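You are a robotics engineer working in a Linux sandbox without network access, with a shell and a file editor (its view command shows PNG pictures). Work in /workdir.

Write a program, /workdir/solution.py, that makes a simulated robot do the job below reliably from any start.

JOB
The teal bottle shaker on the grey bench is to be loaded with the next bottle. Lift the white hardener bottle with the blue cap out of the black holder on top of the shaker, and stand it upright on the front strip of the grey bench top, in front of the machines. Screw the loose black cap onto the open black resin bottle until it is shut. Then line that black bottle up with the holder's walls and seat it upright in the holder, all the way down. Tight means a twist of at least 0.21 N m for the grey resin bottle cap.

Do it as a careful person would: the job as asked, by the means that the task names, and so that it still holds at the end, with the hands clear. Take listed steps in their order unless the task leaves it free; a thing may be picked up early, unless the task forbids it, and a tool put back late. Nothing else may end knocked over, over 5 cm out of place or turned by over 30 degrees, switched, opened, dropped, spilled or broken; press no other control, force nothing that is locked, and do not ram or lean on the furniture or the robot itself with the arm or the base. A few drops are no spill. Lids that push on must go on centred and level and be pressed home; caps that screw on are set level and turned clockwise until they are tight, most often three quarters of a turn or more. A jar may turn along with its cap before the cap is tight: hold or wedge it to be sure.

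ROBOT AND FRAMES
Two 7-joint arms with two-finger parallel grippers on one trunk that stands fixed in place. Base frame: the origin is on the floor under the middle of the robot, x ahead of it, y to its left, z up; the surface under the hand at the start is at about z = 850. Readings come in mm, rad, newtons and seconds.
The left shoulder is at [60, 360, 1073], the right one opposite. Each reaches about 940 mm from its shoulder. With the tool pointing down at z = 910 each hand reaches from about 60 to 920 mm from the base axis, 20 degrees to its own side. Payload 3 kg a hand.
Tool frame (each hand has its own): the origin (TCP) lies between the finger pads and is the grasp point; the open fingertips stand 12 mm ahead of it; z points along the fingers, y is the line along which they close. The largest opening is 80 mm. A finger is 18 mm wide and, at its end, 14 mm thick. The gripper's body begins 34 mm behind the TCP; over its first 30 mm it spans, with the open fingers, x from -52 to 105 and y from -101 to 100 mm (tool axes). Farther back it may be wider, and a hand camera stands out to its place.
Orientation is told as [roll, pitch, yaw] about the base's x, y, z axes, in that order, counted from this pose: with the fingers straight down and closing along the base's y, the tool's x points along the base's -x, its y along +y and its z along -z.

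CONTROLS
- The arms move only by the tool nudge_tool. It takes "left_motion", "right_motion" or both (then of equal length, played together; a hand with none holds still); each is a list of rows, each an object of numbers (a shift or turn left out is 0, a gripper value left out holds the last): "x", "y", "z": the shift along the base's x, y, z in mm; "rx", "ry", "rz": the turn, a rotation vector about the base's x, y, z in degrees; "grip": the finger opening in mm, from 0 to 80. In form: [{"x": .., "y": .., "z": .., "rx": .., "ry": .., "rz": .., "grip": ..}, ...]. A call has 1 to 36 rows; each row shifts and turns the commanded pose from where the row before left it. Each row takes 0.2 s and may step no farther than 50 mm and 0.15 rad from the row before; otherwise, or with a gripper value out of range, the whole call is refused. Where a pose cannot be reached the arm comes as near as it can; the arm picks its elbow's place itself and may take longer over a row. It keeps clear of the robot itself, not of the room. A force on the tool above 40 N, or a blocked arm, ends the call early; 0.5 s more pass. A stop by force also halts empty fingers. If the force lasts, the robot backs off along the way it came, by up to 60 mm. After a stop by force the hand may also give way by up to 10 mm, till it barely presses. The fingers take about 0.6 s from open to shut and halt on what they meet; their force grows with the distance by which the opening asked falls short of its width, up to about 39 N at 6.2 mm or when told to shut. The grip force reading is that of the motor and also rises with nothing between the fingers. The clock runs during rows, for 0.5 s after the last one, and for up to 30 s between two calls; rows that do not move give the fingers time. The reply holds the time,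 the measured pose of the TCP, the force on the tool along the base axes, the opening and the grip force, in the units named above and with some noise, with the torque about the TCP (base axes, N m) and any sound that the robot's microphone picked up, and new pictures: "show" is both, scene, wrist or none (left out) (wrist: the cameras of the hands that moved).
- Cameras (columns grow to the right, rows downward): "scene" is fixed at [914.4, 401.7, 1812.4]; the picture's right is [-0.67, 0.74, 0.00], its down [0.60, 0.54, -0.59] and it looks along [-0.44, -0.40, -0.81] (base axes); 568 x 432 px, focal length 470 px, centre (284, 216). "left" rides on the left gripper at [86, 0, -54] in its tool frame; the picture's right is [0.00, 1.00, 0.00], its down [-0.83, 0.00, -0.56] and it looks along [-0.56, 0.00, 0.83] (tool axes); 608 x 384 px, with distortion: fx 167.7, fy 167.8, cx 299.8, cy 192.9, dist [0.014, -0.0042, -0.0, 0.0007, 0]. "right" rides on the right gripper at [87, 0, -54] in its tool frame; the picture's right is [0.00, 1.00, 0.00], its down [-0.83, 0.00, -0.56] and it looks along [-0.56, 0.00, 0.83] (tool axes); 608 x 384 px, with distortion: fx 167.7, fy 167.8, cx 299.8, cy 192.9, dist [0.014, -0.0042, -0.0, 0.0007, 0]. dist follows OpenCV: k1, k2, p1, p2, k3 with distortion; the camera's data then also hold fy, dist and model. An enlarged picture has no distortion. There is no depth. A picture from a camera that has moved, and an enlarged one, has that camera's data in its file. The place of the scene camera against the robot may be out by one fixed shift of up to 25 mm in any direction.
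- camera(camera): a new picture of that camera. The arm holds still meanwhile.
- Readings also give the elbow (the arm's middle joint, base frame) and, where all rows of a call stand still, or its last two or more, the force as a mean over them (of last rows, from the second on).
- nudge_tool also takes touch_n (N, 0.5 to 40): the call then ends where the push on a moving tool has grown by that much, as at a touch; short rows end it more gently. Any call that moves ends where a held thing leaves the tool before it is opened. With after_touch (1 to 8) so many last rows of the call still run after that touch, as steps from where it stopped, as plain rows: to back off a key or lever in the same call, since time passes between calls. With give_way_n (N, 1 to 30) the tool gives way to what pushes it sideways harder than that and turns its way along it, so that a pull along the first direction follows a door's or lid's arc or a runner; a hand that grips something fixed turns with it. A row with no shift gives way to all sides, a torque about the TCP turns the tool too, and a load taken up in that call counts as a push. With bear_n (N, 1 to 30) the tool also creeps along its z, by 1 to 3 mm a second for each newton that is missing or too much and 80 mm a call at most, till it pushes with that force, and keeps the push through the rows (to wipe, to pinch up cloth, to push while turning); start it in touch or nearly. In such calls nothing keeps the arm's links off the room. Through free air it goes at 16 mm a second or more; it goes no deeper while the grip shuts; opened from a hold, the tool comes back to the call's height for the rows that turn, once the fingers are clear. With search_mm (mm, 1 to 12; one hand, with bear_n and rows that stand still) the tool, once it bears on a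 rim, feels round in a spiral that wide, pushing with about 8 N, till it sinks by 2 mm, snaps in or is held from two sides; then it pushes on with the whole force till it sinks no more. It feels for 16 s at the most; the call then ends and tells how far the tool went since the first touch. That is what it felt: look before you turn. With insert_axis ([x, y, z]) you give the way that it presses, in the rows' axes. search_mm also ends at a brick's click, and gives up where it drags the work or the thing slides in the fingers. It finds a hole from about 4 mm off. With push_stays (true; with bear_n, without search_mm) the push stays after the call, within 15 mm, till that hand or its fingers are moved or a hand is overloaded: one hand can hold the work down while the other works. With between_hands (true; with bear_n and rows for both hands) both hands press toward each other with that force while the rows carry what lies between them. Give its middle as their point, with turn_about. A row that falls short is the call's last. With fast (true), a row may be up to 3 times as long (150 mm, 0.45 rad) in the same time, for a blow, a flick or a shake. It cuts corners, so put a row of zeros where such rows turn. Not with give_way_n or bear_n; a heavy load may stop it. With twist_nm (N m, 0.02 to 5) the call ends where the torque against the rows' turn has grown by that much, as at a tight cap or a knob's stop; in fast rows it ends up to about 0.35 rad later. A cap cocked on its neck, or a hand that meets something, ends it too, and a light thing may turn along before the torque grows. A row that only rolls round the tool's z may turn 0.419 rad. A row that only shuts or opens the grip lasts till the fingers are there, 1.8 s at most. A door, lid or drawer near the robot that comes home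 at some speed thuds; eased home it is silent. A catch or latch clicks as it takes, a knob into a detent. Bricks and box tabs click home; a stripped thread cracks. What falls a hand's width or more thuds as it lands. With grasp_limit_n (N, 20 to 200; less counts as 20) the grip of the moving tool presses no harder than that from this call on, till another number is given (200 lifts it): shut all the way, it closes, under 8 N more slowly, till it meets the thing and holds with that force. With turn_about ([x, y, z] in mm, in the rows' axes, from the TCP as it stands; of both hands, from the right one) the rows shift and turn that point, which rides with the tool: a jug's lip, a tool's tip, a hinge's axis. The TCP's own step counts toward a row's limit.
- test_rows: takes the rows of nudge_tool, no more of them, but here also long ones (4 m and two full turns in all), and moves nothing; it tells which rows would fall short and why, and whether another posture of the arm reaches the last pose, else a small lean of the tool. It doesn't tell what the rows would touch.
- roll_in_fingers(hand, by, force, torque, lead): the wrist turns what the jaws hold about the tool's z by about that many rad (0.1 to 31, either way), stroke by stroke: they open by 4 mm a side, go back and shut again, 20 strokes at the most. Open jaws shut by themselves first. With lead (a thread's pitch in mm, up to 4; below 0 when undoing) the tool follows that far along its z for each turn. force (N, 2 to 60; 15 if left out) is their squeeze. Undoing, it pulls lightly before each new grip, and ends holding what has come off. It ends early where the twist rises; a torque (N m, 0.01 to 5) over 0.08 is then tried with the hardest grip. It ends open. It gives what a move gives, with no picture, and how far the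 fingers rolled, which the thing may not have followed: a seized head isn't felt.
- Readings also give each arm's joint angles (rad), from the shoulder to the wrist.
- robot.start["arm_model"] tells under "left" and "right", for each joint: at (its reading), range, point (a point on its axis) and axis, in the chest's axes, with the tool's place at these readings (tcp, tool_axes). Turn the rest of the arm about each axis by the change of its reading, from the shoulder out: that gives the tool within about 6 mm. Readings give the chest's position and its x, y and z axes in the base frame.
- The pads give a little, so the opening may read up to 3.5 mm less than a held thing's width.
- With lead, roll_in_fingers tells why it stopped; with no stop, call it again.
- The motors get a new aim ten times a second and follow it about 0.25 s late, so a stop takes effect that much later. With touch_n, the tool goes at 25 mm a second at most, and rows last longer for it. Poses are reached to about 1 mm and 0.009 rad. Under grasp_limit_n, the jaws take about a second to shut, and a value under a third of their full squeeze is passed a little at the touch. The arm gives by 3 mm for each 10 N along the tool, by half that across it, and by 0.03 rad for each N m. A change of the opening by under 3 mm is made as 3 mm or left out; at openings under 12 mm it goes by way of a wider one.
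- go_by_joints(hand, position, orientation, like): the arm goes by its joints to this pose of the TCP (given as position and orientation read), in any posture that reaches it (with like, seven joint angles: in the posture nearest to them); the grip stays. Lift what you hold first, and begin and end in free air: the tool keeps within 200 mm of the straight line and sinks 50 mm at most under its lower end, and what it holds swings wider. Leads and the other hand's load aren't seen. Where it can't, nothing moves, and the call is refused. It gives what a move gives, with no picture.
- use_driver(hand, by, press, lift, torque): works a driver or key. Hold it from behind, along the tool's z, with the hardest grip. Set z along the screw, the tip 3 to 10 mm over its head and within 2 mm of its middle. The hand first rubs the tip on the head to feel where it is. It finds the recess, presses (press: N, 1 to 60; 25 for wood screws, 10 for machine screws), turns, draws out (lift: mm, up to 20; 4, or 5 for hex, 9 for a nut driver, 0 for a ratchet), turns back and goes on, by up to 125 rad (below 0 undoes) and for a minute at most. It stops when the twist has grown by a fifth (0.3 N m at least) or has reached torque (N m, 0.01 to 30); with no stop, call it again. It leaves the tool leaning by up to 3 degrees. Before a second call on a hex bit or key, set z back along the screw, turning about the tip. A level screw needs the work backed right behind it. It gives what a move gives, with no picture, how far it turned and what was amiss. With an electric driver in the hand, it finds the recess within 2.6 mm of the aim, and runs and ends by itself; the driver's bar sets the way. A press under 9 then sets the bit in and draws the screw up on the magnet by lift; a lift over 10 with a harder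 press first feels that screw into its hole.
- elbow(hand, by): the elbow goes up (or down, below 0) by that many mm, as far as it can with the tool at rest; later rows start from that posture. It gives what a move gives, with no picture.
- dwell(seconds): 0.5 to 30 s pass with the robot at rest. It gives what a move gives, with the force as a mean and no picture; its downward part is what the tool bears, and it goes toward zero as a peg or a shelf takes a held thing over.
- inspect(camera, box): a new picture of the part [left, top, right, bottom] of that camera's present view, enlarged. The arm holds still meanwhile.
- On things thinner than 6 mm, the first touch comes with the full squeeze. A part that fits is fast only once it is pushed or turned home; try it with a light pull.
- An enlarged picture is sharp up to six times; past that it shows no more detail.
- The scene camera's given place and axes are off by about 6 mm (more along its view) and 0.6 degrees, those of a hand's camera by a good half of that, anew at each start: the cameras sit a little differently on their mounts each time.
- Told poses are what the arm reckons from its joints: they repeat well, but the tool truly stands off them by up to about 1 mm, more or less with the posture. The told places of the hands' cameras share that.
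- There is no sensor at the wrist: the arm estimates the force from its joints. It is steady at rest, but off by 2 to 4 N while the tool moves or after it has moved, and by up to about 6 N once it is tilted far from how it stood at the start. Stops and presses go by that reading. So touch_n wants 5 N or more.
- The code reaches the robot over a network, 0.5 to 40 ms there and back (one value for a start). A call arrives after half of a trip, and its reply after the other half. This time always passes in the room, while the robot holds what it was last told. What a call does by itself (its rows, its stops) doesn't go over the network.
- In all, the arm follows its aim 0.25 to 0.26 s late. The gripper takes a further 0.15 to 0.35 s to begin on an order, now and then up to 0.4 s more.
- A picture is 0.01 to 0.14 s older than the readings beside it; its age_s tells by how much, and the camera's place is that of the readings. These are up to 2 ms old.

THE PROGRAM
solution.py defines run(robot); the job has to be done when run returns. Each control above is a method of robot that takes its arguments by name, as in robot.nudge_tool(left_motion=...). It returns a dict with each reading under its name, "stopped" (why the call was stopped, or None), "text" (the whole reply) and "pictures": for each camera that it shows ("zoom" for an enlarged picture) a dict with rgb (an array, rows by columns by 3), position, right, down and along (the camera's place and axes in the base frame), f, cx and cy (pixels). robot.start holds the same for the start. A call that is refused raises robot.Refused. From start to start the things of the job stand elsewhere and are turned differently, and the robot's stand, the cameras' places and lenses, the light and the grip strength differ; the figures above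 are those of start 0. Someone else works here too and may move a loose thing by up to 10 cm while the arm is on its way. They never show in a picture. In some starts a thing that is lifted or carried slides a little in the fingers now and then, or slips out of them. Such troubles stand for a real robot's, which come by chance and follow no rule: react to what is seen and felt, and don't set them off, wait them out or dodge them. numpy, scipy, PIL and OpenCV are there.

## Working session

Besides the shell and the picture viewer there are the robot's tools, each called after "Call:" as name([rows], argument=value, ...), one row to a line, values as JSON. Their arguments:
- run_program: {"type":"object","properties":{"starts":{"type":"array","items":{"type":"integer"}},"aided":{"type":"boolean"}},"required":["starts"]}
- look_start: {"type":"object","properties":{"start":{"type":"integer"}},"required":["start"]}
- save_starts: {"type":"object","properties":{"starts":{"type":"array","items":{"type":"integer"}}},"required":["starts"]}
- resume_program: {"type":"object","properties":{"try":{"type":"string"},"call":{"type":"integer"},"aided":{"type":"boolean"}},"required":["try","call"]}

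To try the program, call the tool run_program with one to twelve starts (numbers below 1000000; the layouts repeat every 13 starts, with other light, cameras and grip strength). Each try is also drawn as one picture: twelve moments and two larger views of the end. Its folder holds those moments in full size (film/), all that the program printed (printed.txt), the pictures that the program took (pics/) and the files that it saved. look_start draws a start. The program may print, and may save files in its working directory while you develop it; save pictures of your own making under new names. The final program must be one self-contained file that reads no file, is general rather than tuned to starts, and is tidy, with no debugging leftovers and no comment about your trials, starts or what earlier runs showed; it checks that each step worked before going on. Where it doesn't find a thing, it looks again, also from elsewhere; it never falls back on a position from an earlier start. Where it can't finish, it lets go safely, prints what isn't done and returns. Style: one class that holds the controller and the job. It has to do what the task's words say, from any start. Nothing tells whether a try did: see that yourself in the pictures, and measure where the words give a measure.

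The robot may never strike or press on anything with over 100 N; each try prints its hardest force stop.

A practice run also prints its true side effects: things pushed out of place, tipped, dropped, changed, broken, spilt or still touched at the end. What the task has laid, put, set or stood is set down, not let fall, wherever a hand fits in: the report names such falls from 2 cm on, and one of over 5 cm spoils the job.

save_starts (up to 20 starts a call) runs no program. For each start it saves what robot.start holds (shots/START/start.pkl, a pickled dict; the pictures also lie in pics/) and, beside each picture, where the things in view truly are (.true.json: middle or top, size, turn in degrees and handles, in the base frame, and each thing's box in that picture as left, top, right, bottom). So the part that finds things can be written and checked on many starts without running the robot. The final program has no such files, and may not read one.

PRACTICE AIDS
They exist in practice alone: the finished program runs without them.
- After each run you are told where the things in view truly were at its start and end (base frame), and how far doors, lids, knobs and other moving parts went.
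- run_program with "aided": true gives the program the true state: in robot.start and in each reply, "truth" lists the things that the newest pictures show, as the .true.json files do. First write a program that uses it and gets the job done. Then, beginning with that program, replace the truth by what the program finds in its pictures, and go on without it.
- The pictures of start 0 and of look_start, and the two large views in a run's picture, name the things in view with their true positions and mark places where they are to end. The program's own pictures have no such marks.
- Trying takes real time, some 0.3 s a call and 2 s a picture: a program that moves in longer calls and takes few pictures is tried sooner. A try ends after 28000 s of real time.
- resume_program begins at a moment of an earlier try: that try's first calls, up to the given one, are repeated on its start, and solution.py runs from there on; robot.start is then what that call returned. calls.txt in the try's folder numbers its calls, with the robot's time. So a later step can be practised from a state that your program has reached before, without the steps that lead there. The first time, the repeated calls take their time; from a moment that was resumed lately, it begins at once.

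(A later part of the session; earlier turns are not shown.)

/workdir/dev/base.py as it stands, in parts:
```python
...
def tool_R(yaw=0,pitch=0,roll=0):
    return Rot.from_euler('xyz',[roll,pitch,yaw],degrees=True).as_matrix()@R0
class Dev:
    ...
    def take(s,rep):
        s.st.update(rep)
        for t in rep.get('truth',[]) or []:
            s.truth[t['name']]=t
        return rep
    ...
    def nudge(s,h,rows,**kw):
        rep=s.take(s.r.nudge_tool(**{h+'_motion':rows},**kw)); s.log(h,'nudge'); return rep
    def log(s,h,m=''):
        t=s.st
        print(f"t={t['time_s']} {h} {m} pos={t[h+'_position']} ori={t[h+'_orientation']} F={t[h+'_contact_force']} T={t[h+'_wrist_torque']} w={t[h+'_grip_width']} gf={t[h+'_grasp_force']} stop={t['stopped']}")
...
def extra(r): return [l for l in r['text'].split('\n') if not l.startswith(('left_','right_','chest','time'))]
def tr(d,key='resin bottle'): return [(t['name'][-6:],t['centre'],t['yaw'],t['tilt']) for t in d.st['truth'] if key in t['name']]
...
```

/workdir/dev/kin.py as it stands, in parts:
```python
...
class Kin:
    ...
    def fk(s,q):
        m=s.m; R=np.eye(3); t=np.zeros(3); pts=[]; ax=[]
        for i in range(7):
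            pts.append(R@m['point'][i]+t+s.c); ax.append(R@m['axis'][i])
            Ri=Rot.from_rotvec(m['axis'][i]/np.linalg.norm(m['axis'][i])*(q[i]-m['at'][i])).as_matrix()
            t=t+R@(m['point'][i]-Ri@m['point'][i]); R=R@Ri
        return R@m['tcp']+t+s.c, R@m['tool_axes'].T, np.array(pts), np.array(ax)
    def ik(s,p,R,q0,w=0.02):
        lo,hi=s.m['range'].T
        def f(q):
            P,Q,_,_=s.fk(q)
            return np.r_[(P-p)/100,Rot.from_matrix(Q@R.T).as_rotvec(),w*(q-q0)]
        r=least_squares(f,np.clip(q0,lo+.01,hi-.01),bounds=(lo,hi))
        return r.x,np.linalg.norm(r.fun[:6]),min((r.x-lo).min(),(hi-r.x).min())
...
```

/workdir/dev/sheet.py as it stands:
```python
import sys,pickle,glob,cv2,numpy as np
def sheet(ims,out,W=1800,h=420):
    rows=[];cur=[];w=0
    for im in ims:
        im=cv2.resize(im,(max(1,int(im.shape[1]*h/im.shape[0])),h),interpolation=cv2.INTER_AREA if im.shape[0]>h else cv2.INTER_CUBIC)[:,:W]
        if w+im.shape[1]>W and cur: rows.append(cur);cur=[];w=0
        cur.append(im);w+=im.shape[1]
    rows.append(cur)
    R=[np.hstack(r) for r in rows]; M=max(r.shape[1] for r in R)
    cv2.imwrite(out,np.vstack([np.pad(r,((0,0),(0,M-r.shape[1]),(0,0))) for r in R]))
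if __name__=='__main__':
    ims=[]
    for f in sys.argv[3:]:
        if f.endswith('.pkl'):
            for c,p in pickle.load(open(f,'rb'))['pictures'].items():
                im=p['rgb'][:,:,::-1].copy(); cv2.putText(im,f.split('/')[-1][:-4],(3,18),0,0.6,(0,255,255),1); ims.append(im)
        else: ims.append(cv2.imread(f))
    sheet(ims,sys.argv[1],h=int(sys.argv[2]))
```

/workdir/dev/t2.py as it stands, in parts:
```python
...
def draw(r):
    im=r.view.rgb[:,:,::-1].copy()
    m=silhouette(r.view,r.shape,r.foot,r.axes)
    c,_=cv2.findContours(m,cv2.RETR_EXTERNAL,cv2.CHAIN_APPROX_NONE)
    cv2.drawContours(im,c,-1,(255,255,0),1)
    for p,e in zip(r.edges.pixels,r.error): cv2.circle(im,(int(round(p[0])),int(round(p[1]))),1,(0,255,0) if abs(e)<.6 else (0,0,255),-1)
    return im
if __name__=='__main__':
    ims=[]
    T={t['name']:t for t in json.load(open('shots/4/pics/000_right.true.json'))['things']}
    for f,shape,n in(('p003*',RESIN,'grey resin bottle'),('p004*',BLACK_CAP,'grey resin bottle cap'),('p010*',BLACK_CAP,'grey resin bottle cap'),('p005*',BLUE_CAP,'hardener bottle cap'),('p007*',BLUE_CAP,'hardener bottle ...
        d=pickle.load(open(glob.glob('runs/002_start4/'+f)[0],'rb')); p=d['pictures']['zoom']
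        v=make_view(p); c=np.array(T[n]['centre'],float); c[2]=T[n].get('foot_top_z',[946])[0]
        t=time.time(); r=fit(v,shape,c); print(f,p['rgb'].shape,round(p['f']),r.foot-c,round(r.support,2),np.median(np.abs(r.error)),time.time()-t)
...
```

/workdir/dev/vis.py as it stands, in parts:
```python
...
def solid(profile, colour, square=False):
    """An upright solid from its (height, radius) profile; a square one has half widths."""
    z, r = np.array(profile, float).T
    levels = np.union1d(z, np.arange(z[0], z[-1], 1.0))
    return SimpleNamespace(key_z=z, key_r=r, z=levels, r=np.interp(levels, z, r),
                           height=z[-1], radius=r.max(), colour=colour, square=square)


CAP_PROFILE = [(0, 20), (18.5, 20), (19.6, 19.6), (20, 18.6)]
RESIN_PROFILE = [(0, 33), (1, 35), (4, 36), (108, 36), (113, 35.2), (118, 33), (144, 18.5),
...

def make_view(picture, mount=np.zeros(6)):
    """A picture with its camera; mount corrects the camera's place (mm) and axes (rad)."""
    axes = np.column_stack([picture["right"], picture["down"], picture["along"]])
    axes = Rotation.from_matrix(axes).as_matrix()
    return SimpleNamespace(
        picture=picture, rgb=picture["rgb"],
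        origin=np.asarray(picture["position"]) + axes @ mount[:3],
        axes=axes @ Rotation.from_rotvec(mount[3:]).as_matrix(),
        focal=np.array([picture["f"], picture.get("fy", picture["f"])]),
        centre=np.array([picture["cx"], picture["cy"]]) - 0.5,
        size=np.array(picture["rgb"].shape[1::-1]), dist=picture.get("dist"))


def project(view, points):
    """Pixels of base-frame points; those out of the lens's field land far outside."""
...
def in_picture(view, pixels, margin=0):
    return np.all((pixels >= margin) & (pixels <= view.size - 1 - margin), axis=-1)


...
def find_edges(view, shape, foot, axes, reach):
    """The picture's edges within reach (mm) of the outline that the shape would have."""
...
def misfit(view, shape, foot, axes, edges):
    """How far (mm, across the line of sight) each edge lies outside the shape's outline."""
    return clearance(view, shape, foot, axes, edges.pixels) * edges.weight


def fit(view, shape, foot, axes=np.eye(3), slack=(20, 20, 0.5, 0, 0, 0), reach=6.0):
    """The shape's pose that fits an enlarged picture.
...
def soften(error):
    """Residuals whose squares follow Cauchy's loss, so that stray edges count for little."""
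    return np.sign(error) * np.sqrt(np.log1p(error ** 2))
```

View /workdir/v/a.png

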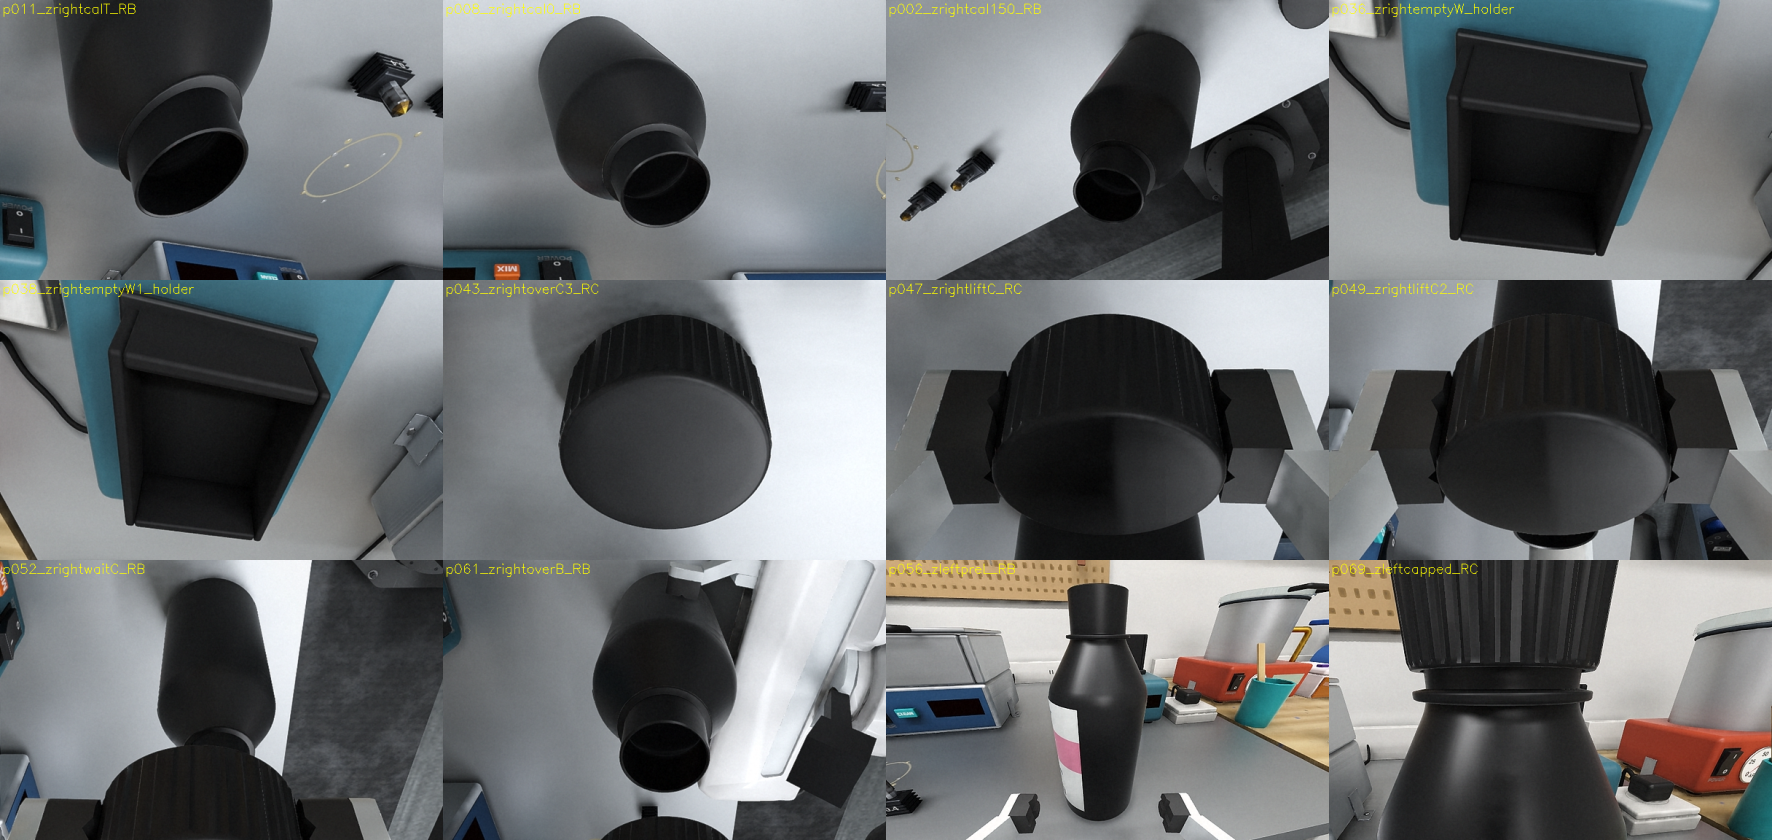

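```bash
cd /workdir && cat > dev/prof.py <<'E'
import sys,pickle,glob,json,time; sys.path.insert(0,'dev')
from vis import *
import vis
from t2 import draw
from sheet import sheet
np.set_printoptions(precision=2,suppress=True,linewidth=200)
NAMES={'RB':'grey resin bottle','RC':'grey resin bottle cap','HC':'hardener bottle cap','HB':'hardener bottle','holder':'bottle shaker holder'}
def load(run,tag):
    f=glob.glob(f'{run}/p*_z{tag}.pkl')
    if not f: return None
    d=pickle.load(open(f[0],'rb')); T={t['name']:t for t in d['truth']}
    return d,d['pictures']['zoom'],T
def shapes(q):
    cap=solid([(0,q[0]),(q[1]-3,q[2]),(q[1]-1,q[3]),(q[1],q[4])],'black')
    res=solid([(0,q[5]),(1.2,q[6]),(4,q[7]),(100,q[7]),(106,q[8]),(110,q[9]),(114,q[10]),(120,q[11]),(132,q[12]),(q[14]-2.2,q[13]),(q[14]-2,q[15]),(q[14],q[15]),(q[14]+.2,q[16]),(q[17]-.7,q[16]),(q[17],q[18])],'black')
    blue=solid([(q[19],q[20]),(q[21]-3,q[22]),(q[21]-1,q[23]),(q[21],q[24])],'blue')
    hold=solid([(q[25],q[26]),(q[27],q[26]),(q[27]+.1,q[28]),(q[29],q[28])],'black',square=True)
    return dict(RC=cap,RB=res,HC=blue,holder=hold)
q0=np.array([20,19,19.8,19.3,18.3, 33,35,36,36,35.8,35,32,25.5,18.5,147.5,20,17,168,16.5, -4,20,19,19.8,19.3,18.3, -6,50,0,47,55.])
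if __name__=='__main__':
    runs=sorted(glob.glob('runs/010*')); obs=[]
    for k,run in enumerate(runs):
        for tag in ['rightcal150_RB','rightcal75_RB','rightcal0_RB','rightcalT_RB','rightstrip_RB','rightoverC_RB','rightcal150_RC','rightcal75_RC','rightcal0_RC','rightoverC_RC','rightoverC3_RC','leftpreL_RB','rightcalT_HC','rightoverH_HC','rightoverH2_HC','rightcalT_holder','rightoverH_holder','rightemptyW_holder','rightemptyW1_holder']:
            r=load(run,tag)
            if r is None: continue
            d,p,T=r; kind=tag.split('_')[1]; t=T.get(NAMES[kind])
            if t is None: continue
            c=np.array(t['centre'],float); c[2]=t.get('foot_top_z',[946])[0]
            obs.append(SimpleNamespace(k=k,cam=int(tag.startswith('left')),p=p,kind=kind,c=c,tag=tag))
    kinds=['RC','RB','HC','holder']; n=len(runs)
    def unpack(x): return q0+x[:len(q0)],x[len(q0):len(q0)+12*n].reshape(n,2,6)*[1,1,1,.002,.002,.002],x[len(q0)+12*n:].reshape(n,4,2)
    x=np.zeros(len(q0)+12*n+8*n)
    def geo(o,S,M,P): return make_view(o.p,M[o.k,o.cam]),S[o.kind],o.c+np.r_[P[o.k,kinds.index(o.kind)],0],np.eye(3)
    from scipy.sparse import lil_matrix
    for it,span in enumerate((7,3,1.5,1.0)):
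        q,M,P=unpack(x); S=shapes(q)
        for o in obs:
            if it==0:
                r=fit(*geo(o,S,M,P)[:3]); o.e=r.edges
            else: o.e=find_edges(*geo(o,S,M,P),span)
            o.e.pixels=o.e.pixels[::2]; o.e.weight=o.e.weight[::2]
        def res(x):
            q,M,P=unpack(x); S=shapes(q)
            return np.concatenate([soften(misfit(*geo(o,S,M,P),o.e)/(span/4))/3 for o in obs]+[x[:len(q0)]/2,x[len(q0):len(q0)+12*n]/3,P.ravel()/.5])
        t=time.time(); x=least_squares(res,x,max_nfev=8,diff_step=None).x; print(it,time.time()-t)
    q,M,P=unpack(x); S=shapes(q); print(repr(q)); print(M*[1,1,1,57.3,57.3,57.3]); print(P.reshape(n,-1))
    pickle.dump((q,M,P),open('dev/prof.pkl','wb'))
    for o in obs:
        e=misfit(*geo(o,S,M,P),o.e); print(o.k,o.tag,'%.2f'%np.median(abs(e)),'%.2f'%(2*np.sum(abs(e)<.6)/o.e.total),end=' | ')
E
time python dev/prof.py
```

```text
0 11.198105096817017
1 11.157422065734863
2 9.232159852981567
3 10.527090311050415
array([ 19.85,  19.92,  19.97,  19.83,  18.3 ,  33.  ,  34.35,  35.81,  35.59,  35.9 ,  35.47,  33.1 ,  25.46,  17.35, 147.58,  19.81,  16.85, 168.03,  16.18,  -4.64,  19.85,  20.21,  20.25,  19.83,
        19.06,  -0.85,  50.59,   2.15,  47.74,  52.41])
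[[[-1.47 -2.07  4.38 -0.26 -0.09  0.08]
  [-1.19  2.26 -2.18 -0.1   0.   -0.06]]

 [[ 0.56  0.93  3.16  0.11  0.11 -0.05]
  [-0.35 -1.3   3.46  0.09 -0.01  0.  ]]

 [[ 0.49 -0.92  4.29  0.16 -0.12  0.11]
  [-0.32  3.04 -2.83  0.14  0.03 -0.06]]

 [[ 1.61  1.92 -1.72 -0.05 -0.31 -0.07]
  [-0.35 -0.4   1.07  0.01 -0.1   0.13]]]
[[ 0.64  0.41  0.28  0.5   0.67  0.97  0.65  0.64]
 [-0.41  0.9  -0.66  0.61 -0.45  0.68 -0.11  0.94]
 [-0.01  0.21 -0.1   0.47  0.4   0.53  0.54  0.32]
 [-0.53  0.57 -0.69  0.62 -0.78  0.3  -0.2   0.36]]
0 rightcal150_RB 0.45 0.67 | 0 rightcal75_RB 0.14 0.95 | 0 rightcal0_RB 0.13 0.89 | 0 rightcalT_RB 0.10 0.56 | 0 rightstrip_RB 0.27 0.76 | 0 rightoverC_RB 0.13 0.90 | 0 rightcal150_RC 0.15 0.97 | 0 rightcal75_RC 0.10 1.00 | 0 rightcal0_RC 0.07 1.00 | 0 rightoverC_RC 0.26 1.00 | 0 rightoverC3_RC 0.73 0.44 | 0 leftpreL_RB 0.35 0.50 | 0 rightcalT_HC 0.08 0.95 | 0 rightoverH_HC 0.12 1.01 | 0 rightoverH2_HC 0.94 0.40 | 0 rightcalT_holder 0.36 0.55 | 0 rightoverH_holder 1.78 0.01 | 0 rightemptyW_holder 0.82 0.23 | 0 rightemptyW1_holder 0.18 0.64 | 1 rightcal150_RB 0.31 0.77 | 1 rightcal75_RB 0.41 0.79 | 1 rightcal0_RB 0.29 0.72 | 1 rightcalT_RB 0.27 0.44 | 1 rightstrip_RB 0.27 0.79 | 1 rightoverC_RB 0.17 0.89 | 1 rightcal150_RC 0.21 1.00 | 1 rightcal75_RC 0.32 0.92 | 1 rightcal0_RC 0.12 1.00 | 1 rightoverC_RC 0.06 0.99 | 1 rightoverC3_RC 0.09 0.98 | 1 leftpreL_RB 0.44 0.52 | 1 rightcalT_HC 0.04 0.96 | 1 rightoverH_HC 0.08 1.01 | 1 rightoverH2_HC 0.09 0.78 | 1 rightcalT_holder 0.12 0.81 | 1 rightoverH_holder 0.29 0.80 | 1 rightemptyW_holder 0.12 0.98 | 1 rightemptyW1_holder 0.12 0.95 | 2 rightcal150_RB 0.25 0.73 | 2 rightcal75_RB 0.10 0.93 | 2 rightcal0_RB 0.24 0.75 | 2 rightcalT_RB 0.23 0.61 | 2 rightstrip_RB 0.21 0.61 | 2 rightoverC_RB 0.08 0.93 | 2 rightcal150_RC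 0.15 0.98 | 2 rightcal75_RC 0.14 1.00 | 2 rightcal0_RC 0.18 1.01 | 2 rightoverC_RC 0.12 0.99 | 2 rightoverC3_RC 0.13 1.00 | 2 leftpreL_RB 0.43 0.41 | 2 rightcalT_HC 0.09 0.95 | 2 rightoverH_HC 0.12 1.01 | 2 rightoverH2_HC 0.07 0.98 | 2 rightcalT_holder 0.10 0.82 | 2 rightoverH_holder 0.23 0.83 | 2 rightemptyW_holder 0.07 0.98 | 2 rightemptyW1_holder 0.10 0.97 | 3 rightcal150_RB 0.08 0.88 | 3 rightcal75_RB 0.13 0.80 | 3 rightcal0_RB 0.18 0.81 | 3 rightcalT_RB 0.21 0.56 | 3 rightstrip_RB 0.15 0.67 | 3 rightoverC_RB 0.26 0.69 | 3 rightcal150_RC 0.12 1.00 | 3 rightcal75_RC 0.08 1.00 | 3 rightcal0_RC 0.05 1.00 | 3 rightoverC_RC 0.07 1.00 | 3 rightoverC3_RC 0.13 0.99 | 3 leftpreL_RB 0.41 0.38 | 3 rightcalT_HC 0.07 0.96 | 3 rightoverH_HC 0.08 1.01 | 3 rightoverH2_HC 0.06 0.74 | 3 rightcalT_holder 0.08 0.83 | 3 rightoverH_holder 0.29 0.82 | 3 rightemptyW_holder 0.21 0.97 | 3 rightemptyW1_holder 0.15 0.98 | 
real	0m51.525s
user	0m56.775s
sys	0m0.608s
```

```bash
cd /workdir && python - <<'E'
import re
s=open('dev/vis.py').read()
a=s.index('CAP_PROFILE ='); b=s.index('def make_view')
s=s[:a]+'''CAP_PROFILE = [(0, 19.9), (17.5, 20), (19, 19.7), (20, 18.4)]
BODY_PROFILE = [(0, 33), (1.2, 34.5), (4, 35.9), (110, 35.9), (114, 35.4), (120, 33.1),
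                (145.4, 17.3), (145.6, 19.9), (147.6, 19.9), (147.8, 16.9)]
LOOSE_CAP = solid(CAP_PROFILE, "black")
BLUE_CAP = solid([(-4.6, 19.9), (17.5, 20.2), (19.2, 19.8), (20.2, 19)], "blue")
OPEN_BOTTLE = solid(BODY_PROFILE + [(167.3, 16.9), (168, 16.2)], "black")
SHUT_BOTTLE = solid(BODY_PROFILE + [(151.8, 16.9)] + [(152 + z, r) for z, r in CAP_PROFILE], "black")
HOLDER = solid([(-1, 50.5), (2.1, 50.5), (2.2, 47.7), (52.4, 47.7)], "black", square=True)
BLACK_CAP, RESIN = LOOSE_CAP, OPEN_BOTTLE


'''+s[b:]
open('dev/vis.py','w').write(s)
E
cat > dev/t3.py <<'E'
import sys; sys.path.insert(0,'dev')
from prof import *
q,M,P=pickle.load(open('dev/prof.pkl','rb'))
ims=[];un=[]
for k,run in enumerate(sorted(glob.glob('runs/010*'))):
    for tag in ('rightlabel130_RB','rightlabel30_RB','rightlabel-70_RB','rightoverB3_RB','rightgripB_RB','rightliftB_RB','rightoverW_RB','rightdone_RB'):
        d,p,T=load(run,tag); t=T['grey resin bottle']; c=np.array(t['centre'])-[0,0,84]
        v=make_view(p,M[k,0]); r=fit(v,SHUT_BOTTLE,c,slack=(8,8,3,.04,.04,0))
        print(k,tag,r.foot-c,(r.axes[:2,2]*57.3).round(1),round(r.support,2))
        if k==2: ims.append(draw(r))
        if 'label' in tag or 'done' in tag:
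            a=np.radians(np.arange(-180,180,1.)+t['yaw']-90); h=np.arange(115,0,-1.)
            pts=r.foot+np.stack(np.broadcast_arrays(36*np.cos(a),36*np.sin(a),h[:,None]),-1)@r.axes.T
            px=project(v,pts); n=np.c_[np.cos(a),np.sin(a)]
            e=(v.origin-r.foot)[:2]-36*n; ok=((e*n).sum(1)/np.linalg.norm(e,axis=1)>0.1)&in_picture(v,px)
            im=cv2.remap(p['rgb'],*np.moveaxis(px.astype(np.float32),-1,0),cv2.INTER_LINEAR)[:,:,::-1].copy(); im[~ok]=(90,40,40); im[::4,90::90]=(0,255,0)
            un.append(im)
sheet(ims,'v/a.png',h=280); sheet(un,'v/b.png',W=1790,h=140)
a,b=cv2.imread('v/a.png'),cv2.imread('v/b.png'); w=max(a.shape[1],b.shape[1])
cv2.imwrite('v/a.png',np.vstack([np.pad(i,((0,0),(0,w-i.shape[1]),(0,0))) for i in (a,b)]))
E
python dev/t3.py
```

```text
0 rightlabel130_RB [-0.14  1.59  0.09] [0.1 0. ] 0.7
0 rightlabel30_RB [ 1.29  1.2  -1.21] [ 0.2 -0. ] 0.75
0 rightlabel-70_RB [ 1.49 -0.1  -0.9 ] [-0.4  0.4] 0.82
0 rightoverB3_RB [ 1.35  0.89 -0.49] [0.  0.1] 0.73
0 rightgripB_RB [ 1.31 -0.11 -0.55] [-0.1  0.1] 0.64
0 rightliftB_RB [ 0.82 -0.24 -0.53] [0.4 0.1] 0.55
0 rightoverW_RB [ 2.43  1.21 -0.47] [-0.9 -0.2] 0.49
0 rightdone_RB [-0.05  0.49  1.5 ] [ 0.2 -0.2] 0.43
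1 rightlabel130_RB [-0.36  1.03  0.44] [ 0. -0.] 0.72
1 rightlabel30_RB [-0.37  1.09 -0.6 ] [-0.1 -0. ] 0.78
1 rightlabel-70_RB [-0.8   0.72 -0.44] [-0.1  0.3] 0.93
1 rightoverB3_RB [-0.57  0.47 -1.93] [-0.  0.] 0.73
1 rightgripB_RB [-1.    0.67 -0.59] [ 0.1 -0. ] 0.73
1 rightliftB_RB [ 0.21 -0.12 -0.23] [-0.5  0.3] 0.82
1 rightoverW_RB [-1.03  0.75  0.04] [0.3 0.2] 0.64
1 rightdone_RB [-7.58 -5.36  0.93] [1.2 2.1] 0.28
2 rightlabel130_RB [ 0.29 -0.04  0.61] [ 0.  -0.3] 0.69
2 rightlabel30_RB [-0.02  0.43 -0.8 ] [0.2 0. ] 0.78
2 rightlabel-70_RB [ 0.07 -0.86 -0.23] [-0.1  0.4] 0.83
2 rightoverB3_RB [ 0.18 -0.28 -0.9 ] [0.3 0.2] 0.66
2 rightgripB_RB [ 0.45 -0.1  -0.23] [-0.2  0.4] 0.61
2 rightliftB_RB [ 0.5   0.04 -0.57] [-0.4  0.1] 0.63
2 rightoverW_RB [-0.73  0.92 -0.9 ] [ 0.1 -0.1] 0.47
2 rightdone_RB [-1.13  0.74 -0.19] [ 0.4 -0.2] 0.41
3 rightlabel130_RB [-0.82  1.33 -0.23] [-0.1  0.1] 0.73
3 rightlabel30_RB [ 0.12  1.2  -0.29] [ 0.1 -0.1] 0.78
3 rightlabel-70_RB [-0.34  0.01 -0.56] [0.1 0.1] 0.81
3 rightoverB3_RB [-0.    0.42 -1.3 ] [ 0.3 -0.3] 0.34
3 rightgripB_RB [-0.03  0.33 -0.97] [-0.7  0.4] 0.37
3 rightliftB_RB [-0.17 -0.73 -0.19] [-0.5  0.5] 0.48
3 rightoverW_RB [-3.58 -2.   -0.6 ] [0.5 1.3] 0.35
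3 rightdone_RB [-8.55 -4.99  0.37] [3.  1.9] 0.31
```

View /workdir/v/a.png

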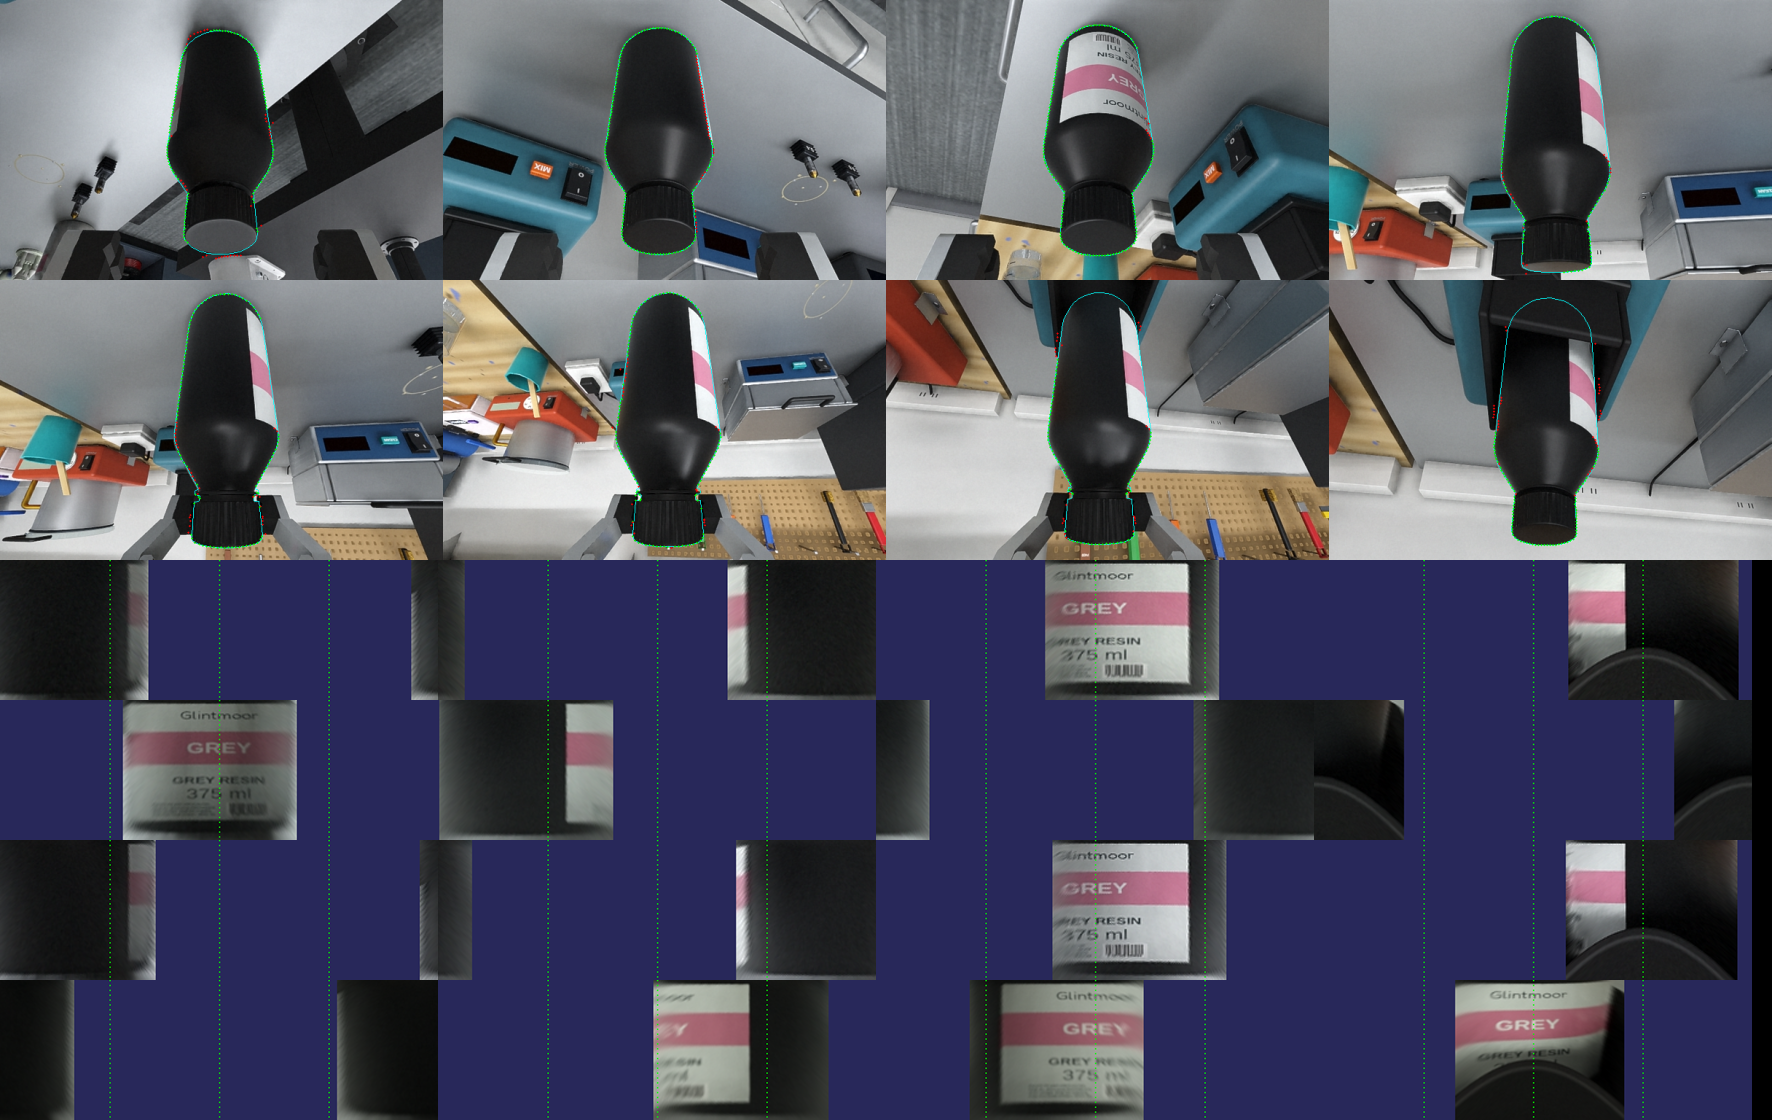

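```bash
cd /workdir
cat > dev/t4.py <<'E'
import sys; sys.path.insert(0,'dev')
from prof import *
def top_view(view, xs, ys, z):
    px=project(view,np.dstack([*np.meshgrid(xs,ys,indexing='ij'),np.full((len(xs),len(ys)),z)]))
    return cv2.remap(view.rgb,*np.moveaxis(px.astype(np.float32),-1,0),cv2.INTER_LINEAR),in_picture(view,px,2)
items=[]
for s in range(13):
    d=pickle.load(open(f'shots/{s}/start.pkl','rb')); T={t['name']:t for t in json.load(open(f'shots/{s}/pics/000_left.true.json'))['things']}
    items.append((d['pictures']['left'],T['resin bench front edge']['top']))
for f in sorted(glob.glob('runs/010*/p*_rightstrip.pkl')):
    d=pickle.load(open(f,'rb')); T={t['name']:t for t in d['truth']}; items.append((d['pictures']['right'],T['resin bench front edge']['top']))
ims=[]
for p,E in items:
    im,ok=top_view(make_view(p),np.arange(E[0]-180,E[0]+200,2.),np.arange(E[1]-400,E[1]+150,2.),850)
    im=im[:,:,::-1].copy(); im[55,::4]=(0,255,0); ims.append(im)
sheet(ims,'v/a.png',h=205)
E
python dev/t4.py
```

```text
(no output)
```

View /workdir/v/a.png

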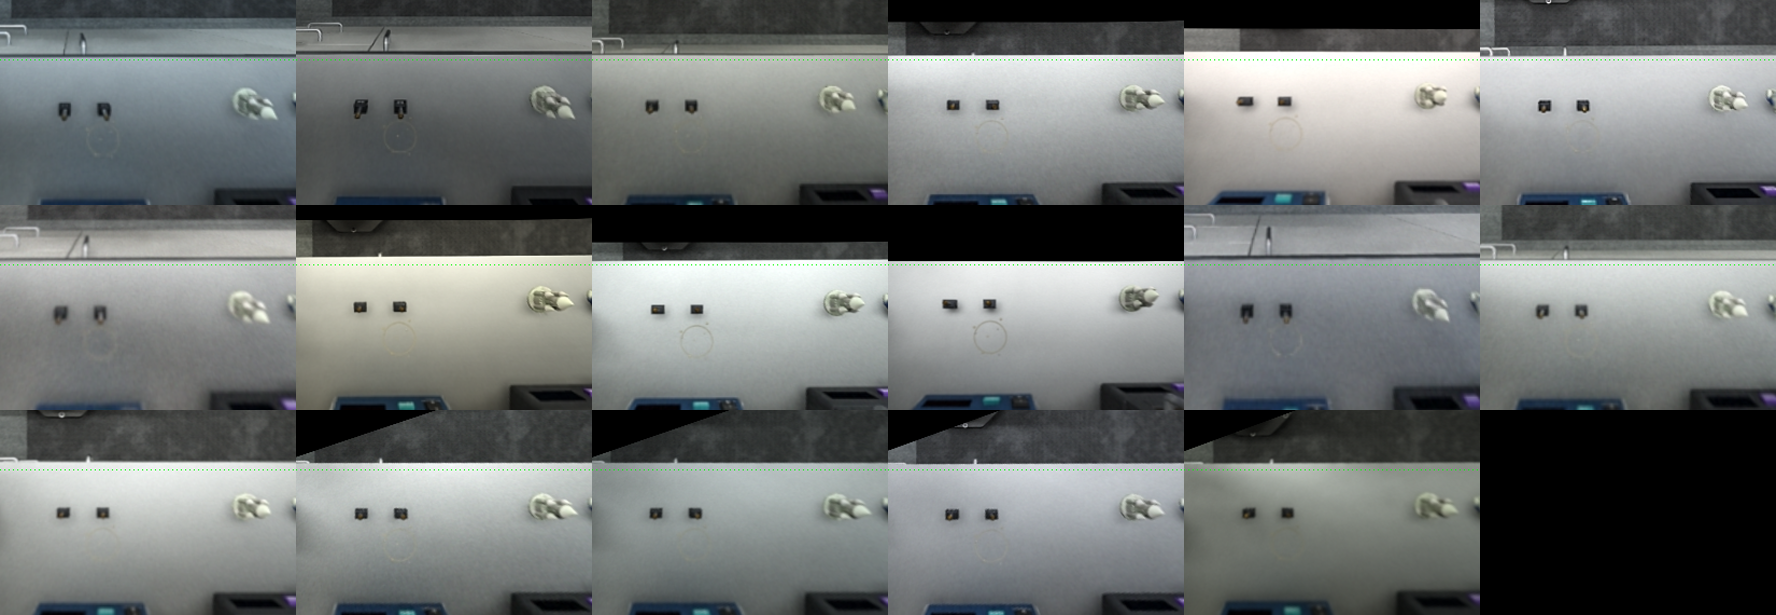

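```bash
cd /workdir && cat > dev/t5.py <<'E'
import sys,glob; sys.path.insert(0,'dev')
from kin import *
np.set_printoptions(precision=2,suppress=True,linewidth=200)
k=Kin('left'); print(k.m['range'].T)
box=np.array([[x,y,z] for x in(-52,0,52) for y in(-101,0,101) for z in(-34,-110)]+[[105,0,-40],[105,0,-80],[0,54,12],[0,-54,12]]+[[x,y,-200] for x in(-60,60) for y in(-60,60)])
def sweep(qa,qb):
    out=[]
    for t in np.linspace(0,1,40):
        p,R,pts,_=k.fk(qa+t*(qb-qa)); out.append(p+box@R.T)
    return np.vstack(out)
def gap(P,H): return np.min(np.hypot(np.maximum(np.linalg.norm(P[:,:2]-H,axis=1)-32,0),np.maximum(P[:,2]-1001,0)))
R=tool_R(-10,-90)@np.diag([-1,-1,1]); ax=R[:,2]; like=np.array([1.63,0.77,-0.79,2.03,-2.26,0.86,0])
for s in (114,7,5,12):
    d0=pickle.load(open(glob.glob(f'runs/010_start{s}/p001*')[0],'rb')); d1=pickle.load(open(glob.glob(f'runs/010_start{s}/p055*')[0],'rb')); d2=pickle.load(open(glob.glob(f'runs/010_start{s}/p070*')[0],'rb'))
    T={t['name']:t for t in d0['truth']}; E=T['resin bench front edge']['top']; H=np.array([E[0],E[1]-125]); B=np.array(T['grey resin bottle']['centre'])
    G=np.array([B[0],B[1],910])-6*ax; qp=np.array(d0['left_joint angles']); qe=np.array(d2['left_joint angles'])
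    print(s,qp,qe)
    q,e,m=k.ik(G-90*ax,R,like,w=.002); print('  exit as run: gap',round(gap(sweep(q,qe),H)))
    for off in ([-110,20,60],[-110,20,150],[-100,60,200],[-80,100,220],[-60,120,250]):
        q,e,m=k.ik(G+off,R,like,w=.002); print('  ',off,'err %.3f margin %.2f'%(e,m),q,'gap',round(gap(sweep(q,qp),H)),round(gap(sweep(q,qe),H)),'low',sweep(q,qp)[:,2].min().round())
E
python dev/t5.py
```

```text
[[-2.86 -1.73 -2.86  0.1  -2.86 -0.58 -3.65]
 [ 2.86  1.73  2.86  3.04  2.86  3.12  2.08]]
114 [ 0.1  -0.92 -0.48  2.33 -0.37  1.67 -0.24] [-0.54 -0.9   0.01  2.5   0.01  1.54 -0.54]
  exit as run: gap 0
   [-110, 20, 60] err 0.000 margin 0.72 [ 1.83  0.48 -0.88  2.3  -2.15  0.97 -0.2 ] gap 31 7 low 910.0
   [-110, 20, 150] err 0.000 margin 0.66 [ 1.77  0.15 -0.83  2.34 -2.2   1.02 -0.47] gap 71 71 low 1000.0
   [-100, 60, 200] err 0.000 margin 0.57 [ 1.58 -0.09 -0.71  2.42 -2.29  1.03 -0.61] gap 98 98 low 1050.0
   [-80, 100, 220] err 0.000 margin 0.48 [ 1.45 -0.19 -0.67  2.45 -2.38  0.97 -0.64] gap 105 102 low 1070.0
   [-60, 120, 250] err 0.000 margin 0.45 [ 1.38 -0.24 -0.66  2.42 -2.41  0.89 -0.68] gap 122 118 low 1100.0
7 [ 0.06 -0.9  -0.46  2.33 -0.35  1.66 -0.27] [-0.54 -0.9   0.01  2.5   0.01  1.54 -0.53]
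  exit as run: gap 0
   [-110, 20, 60] err 0.000 margin 0.64 [ 1.92  0.36 -0.77  2.4  -2.    1.13 -0.31] gap 4 0 low 910.0
   [-110, 20, 150] err 0.000 margin 0.60 [ 1.81  0.05 -0.66  2.44 -2.05  1.19 -0.56] gap 51 50 low 1000.0
   [-100, 60, 200] err 0.000 margin 0.50 [ 1.63 -0.18 -0.55  2.53 -2.13  1.2  -0.69] gap 82 78 low 1050.0
   [-80, 100, 220] err 0.000 margin 0.44 [ 1.49 -0.31 -0.51  2.59 -2.21  1.14 -0.73] gap 92 87 low 1070.0
   [-60, 120, 250] err 0.000 margin 0.46 [ 1.4  -0.38 -0.49  2.58 -2.25  1.06 -0.79] gap 114 109 low 1100.0
5 [ 0.09 -0.91 -0.47  2.33 -0.37  1.66 -0.25] [-0.54 -0.9   0.01  2.49  0.01  1.55 -0.53]
  exit as run: gap 0
   [-110, 20, 60] err 0.000 margin 0.86 [ 1.86  0.52 -0.73  2.17 -1.91  1.02 -0.37] gap 19 3 low 910.0
   [-110, 20, 150] err 0.000 margin 0.83 [ 1.88  0.27 -0.75  2.21 -1.95  1.06 -0.57] gap 59 56 low 1000.0
   [-100, 60, 200] err 0.000 margin 0.72 [ 1.77  0.03 -0.68  2.32 -2.05  1.11 -0.68] gap 88 84 low 1050.0
   [-80, 100, 220] err 0.000 margin 0.65 [ 1.65 -0.1  -0.64  2.39 -2.14  1.09 -0.71] gap 99 93 low 1070.0
   [-60, 120, 250] err 0.000 margin 0.65 [ 1.57 -0.17 -0.61  2.38 -2.18  1.04 -0.77] gap 118 112 low 1100.0
12 [-0.09 -0.85 -0.38  2.34 -0.28  1.62 -0.36] [-0.54 -0.9   0.01  2.49  0.01  1.55 -0.54]
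  exit as run: gap 0
   [-110, 20, 60] err 0.000 margin 0.49 [ 1.87  0.25 -0.84  2.55 -2.18  1.17 -0.23] gap 21 18 low 910.0
   [-110, 20, 150] err 0.000 margin 0.45 [ 1.64 -0.11 -0.63  2.59 -2.23  1.2  -0.54] gap 79 82 low 1000.0
   [-100, 60, 200] err 0.000 margin 0.38 [ 1.43 -0.33 -0.52  2.66 -2.29  1.13 -0.67] gap 101 106 low 1050.0
   [-80, 100, 220] err 0.000 margin 0.35 [ 1.29 -0.43 -0.5   2.69 -2.38  1.04 -0.7 ] gap 105 107 low 1070.0
   [-60, 120, 250] err 0.000 margin 0.39 [ 1.2  -0.48 -0.5   2.65 -2.42  0.93 -0.75] gap 122 122 low 1100.0
```

```bash
cd /workdir
grep -n -B8 -A3 roll_in runs/010_start7/calls.txt | cut -c1-150; python - <<'E'
import pickle,glob
for s in (114,7,5,12):
    for t in ('rightcal150','rightcal0','leftcapped','rightlabel130','rightlabel-70'):
        d=pickle.load(open(glob.glob(f'runs/010_start{s}/p*_{t}.pkl')[0],'rb')); print(s,t,d['right_orientation'],d['right_joint angles'][-1],end=' | ')
    print()
print(pickle.load(open('shots/0/start.pkl','rb'))['arm_model']['right']['range'])
E
cat > dev/e9.py <<'E'
def run(robot):
    d=Dev(robot)
    d.log('right','start'); print(tr(d))
    r=d.nudge('right',[{},{}],bear_n=8,search_mm=5); print(extra(r),tr(d))
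    d.take(robot.dwell(seconds=1)); d.log('right','dwell')
    d.nudge('right',[{},{}]); 
    d.nudge('right',[{'z':2},{}])
    r=d.take(robot.roll_in_fingers(hand='right',by=9,force=20,torque=0.35,lead=3)); print(extra(r)); d.log('right','rolled')
    d.nudge('right',[{'grip':0},{},{}])
    r=d.nudge('right',[{'rz':-1.5}]*12,twist_nm=0.4); print(extra(r),d.st['left_wrist_torque'])
    d.nudge('right',[{'grip':80},{}])
    d.nudge('right',[{'z':20}]*3,show='wrist'); print(tr(d))
E
cat dev/base.py dev/e9.py > solution.py
```

```text
108-108 87.2 s nudge_tool
109-109 88.2 s nudge_tool
110-110 90.0 s nudge_tool
111-111 90.1 s camera
112-112 91.0 s nudge_tool
113-113 92.0 s nudge_tool
114-114 95.2 s nudge_tool
115-115 95.3 s camera
116:116 123.3 s roll_in_fingers
117-117 124.5 s nudge_tool
118-118 124.5 s camera
119-119 124.6 s inspect
114 rightcal150 [0.004, 0.002, 2.62] -2.272 | 114 rightcal0 [0.0, -0.005, 0.005] 0.339 | 114 leftcapped [-0.002, 0.0, 0.927] -0.422 | 114 rightlabel130 [0.0, -0.178, 2.271] -1.943 | 114 rightlabel-70 [0.0, -0.171, -1.223] 1.97 | 
7 rightcal150 [0.002, 0.0, 2.622] -2.239 | 7 rightcal0 [-0.005, -0.007, -0.003] 0.349 | 7 leftcapped [0.002, -0.003, 0.962] -0.48 | 7 rightlabel130 [0.002, -0.176, 2.271] -2.005 | 7 rightlabel-70 [-0.002, -0.178, -1.224] 2.03 | 
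5 rightcal150 [0.002, 0.002, 2.623] -2.361 | 5 rightcal0 [0.0, -0.004, -0.004] 0.243 | 5 leftcapped [0.0, 0.002, 1.024] -0.668 | 5 rightlabel130 [-0.002, -0.173, 2.271] -2.124 | 5 rightlabel-70 [0.0, -0.176, -1.222] 1.852 | 
12 rightcal150 [0.0, -0.002, 2.618] -2.168 | 12 rightcal0 [-0.002, 0.002, 0.0] 0.456 | 12 leftcapped [0.002, 0.003, 1.428] -0.815 | 12 rightlabel130 [-0.005, -0.176, 2.274] -1.876 | 12 rightlabel-70 [0.002, -0.176, -1.218] 2.073 | 
[[-2.86234, 2.86234], [-1.72788, 1.72788], [-2.86234, 2.86234], [0.10472, 3.03687], [-2.86234, 2.86234], [-0.57596, 3.12414], [-3.64774, 2.07694]]
```

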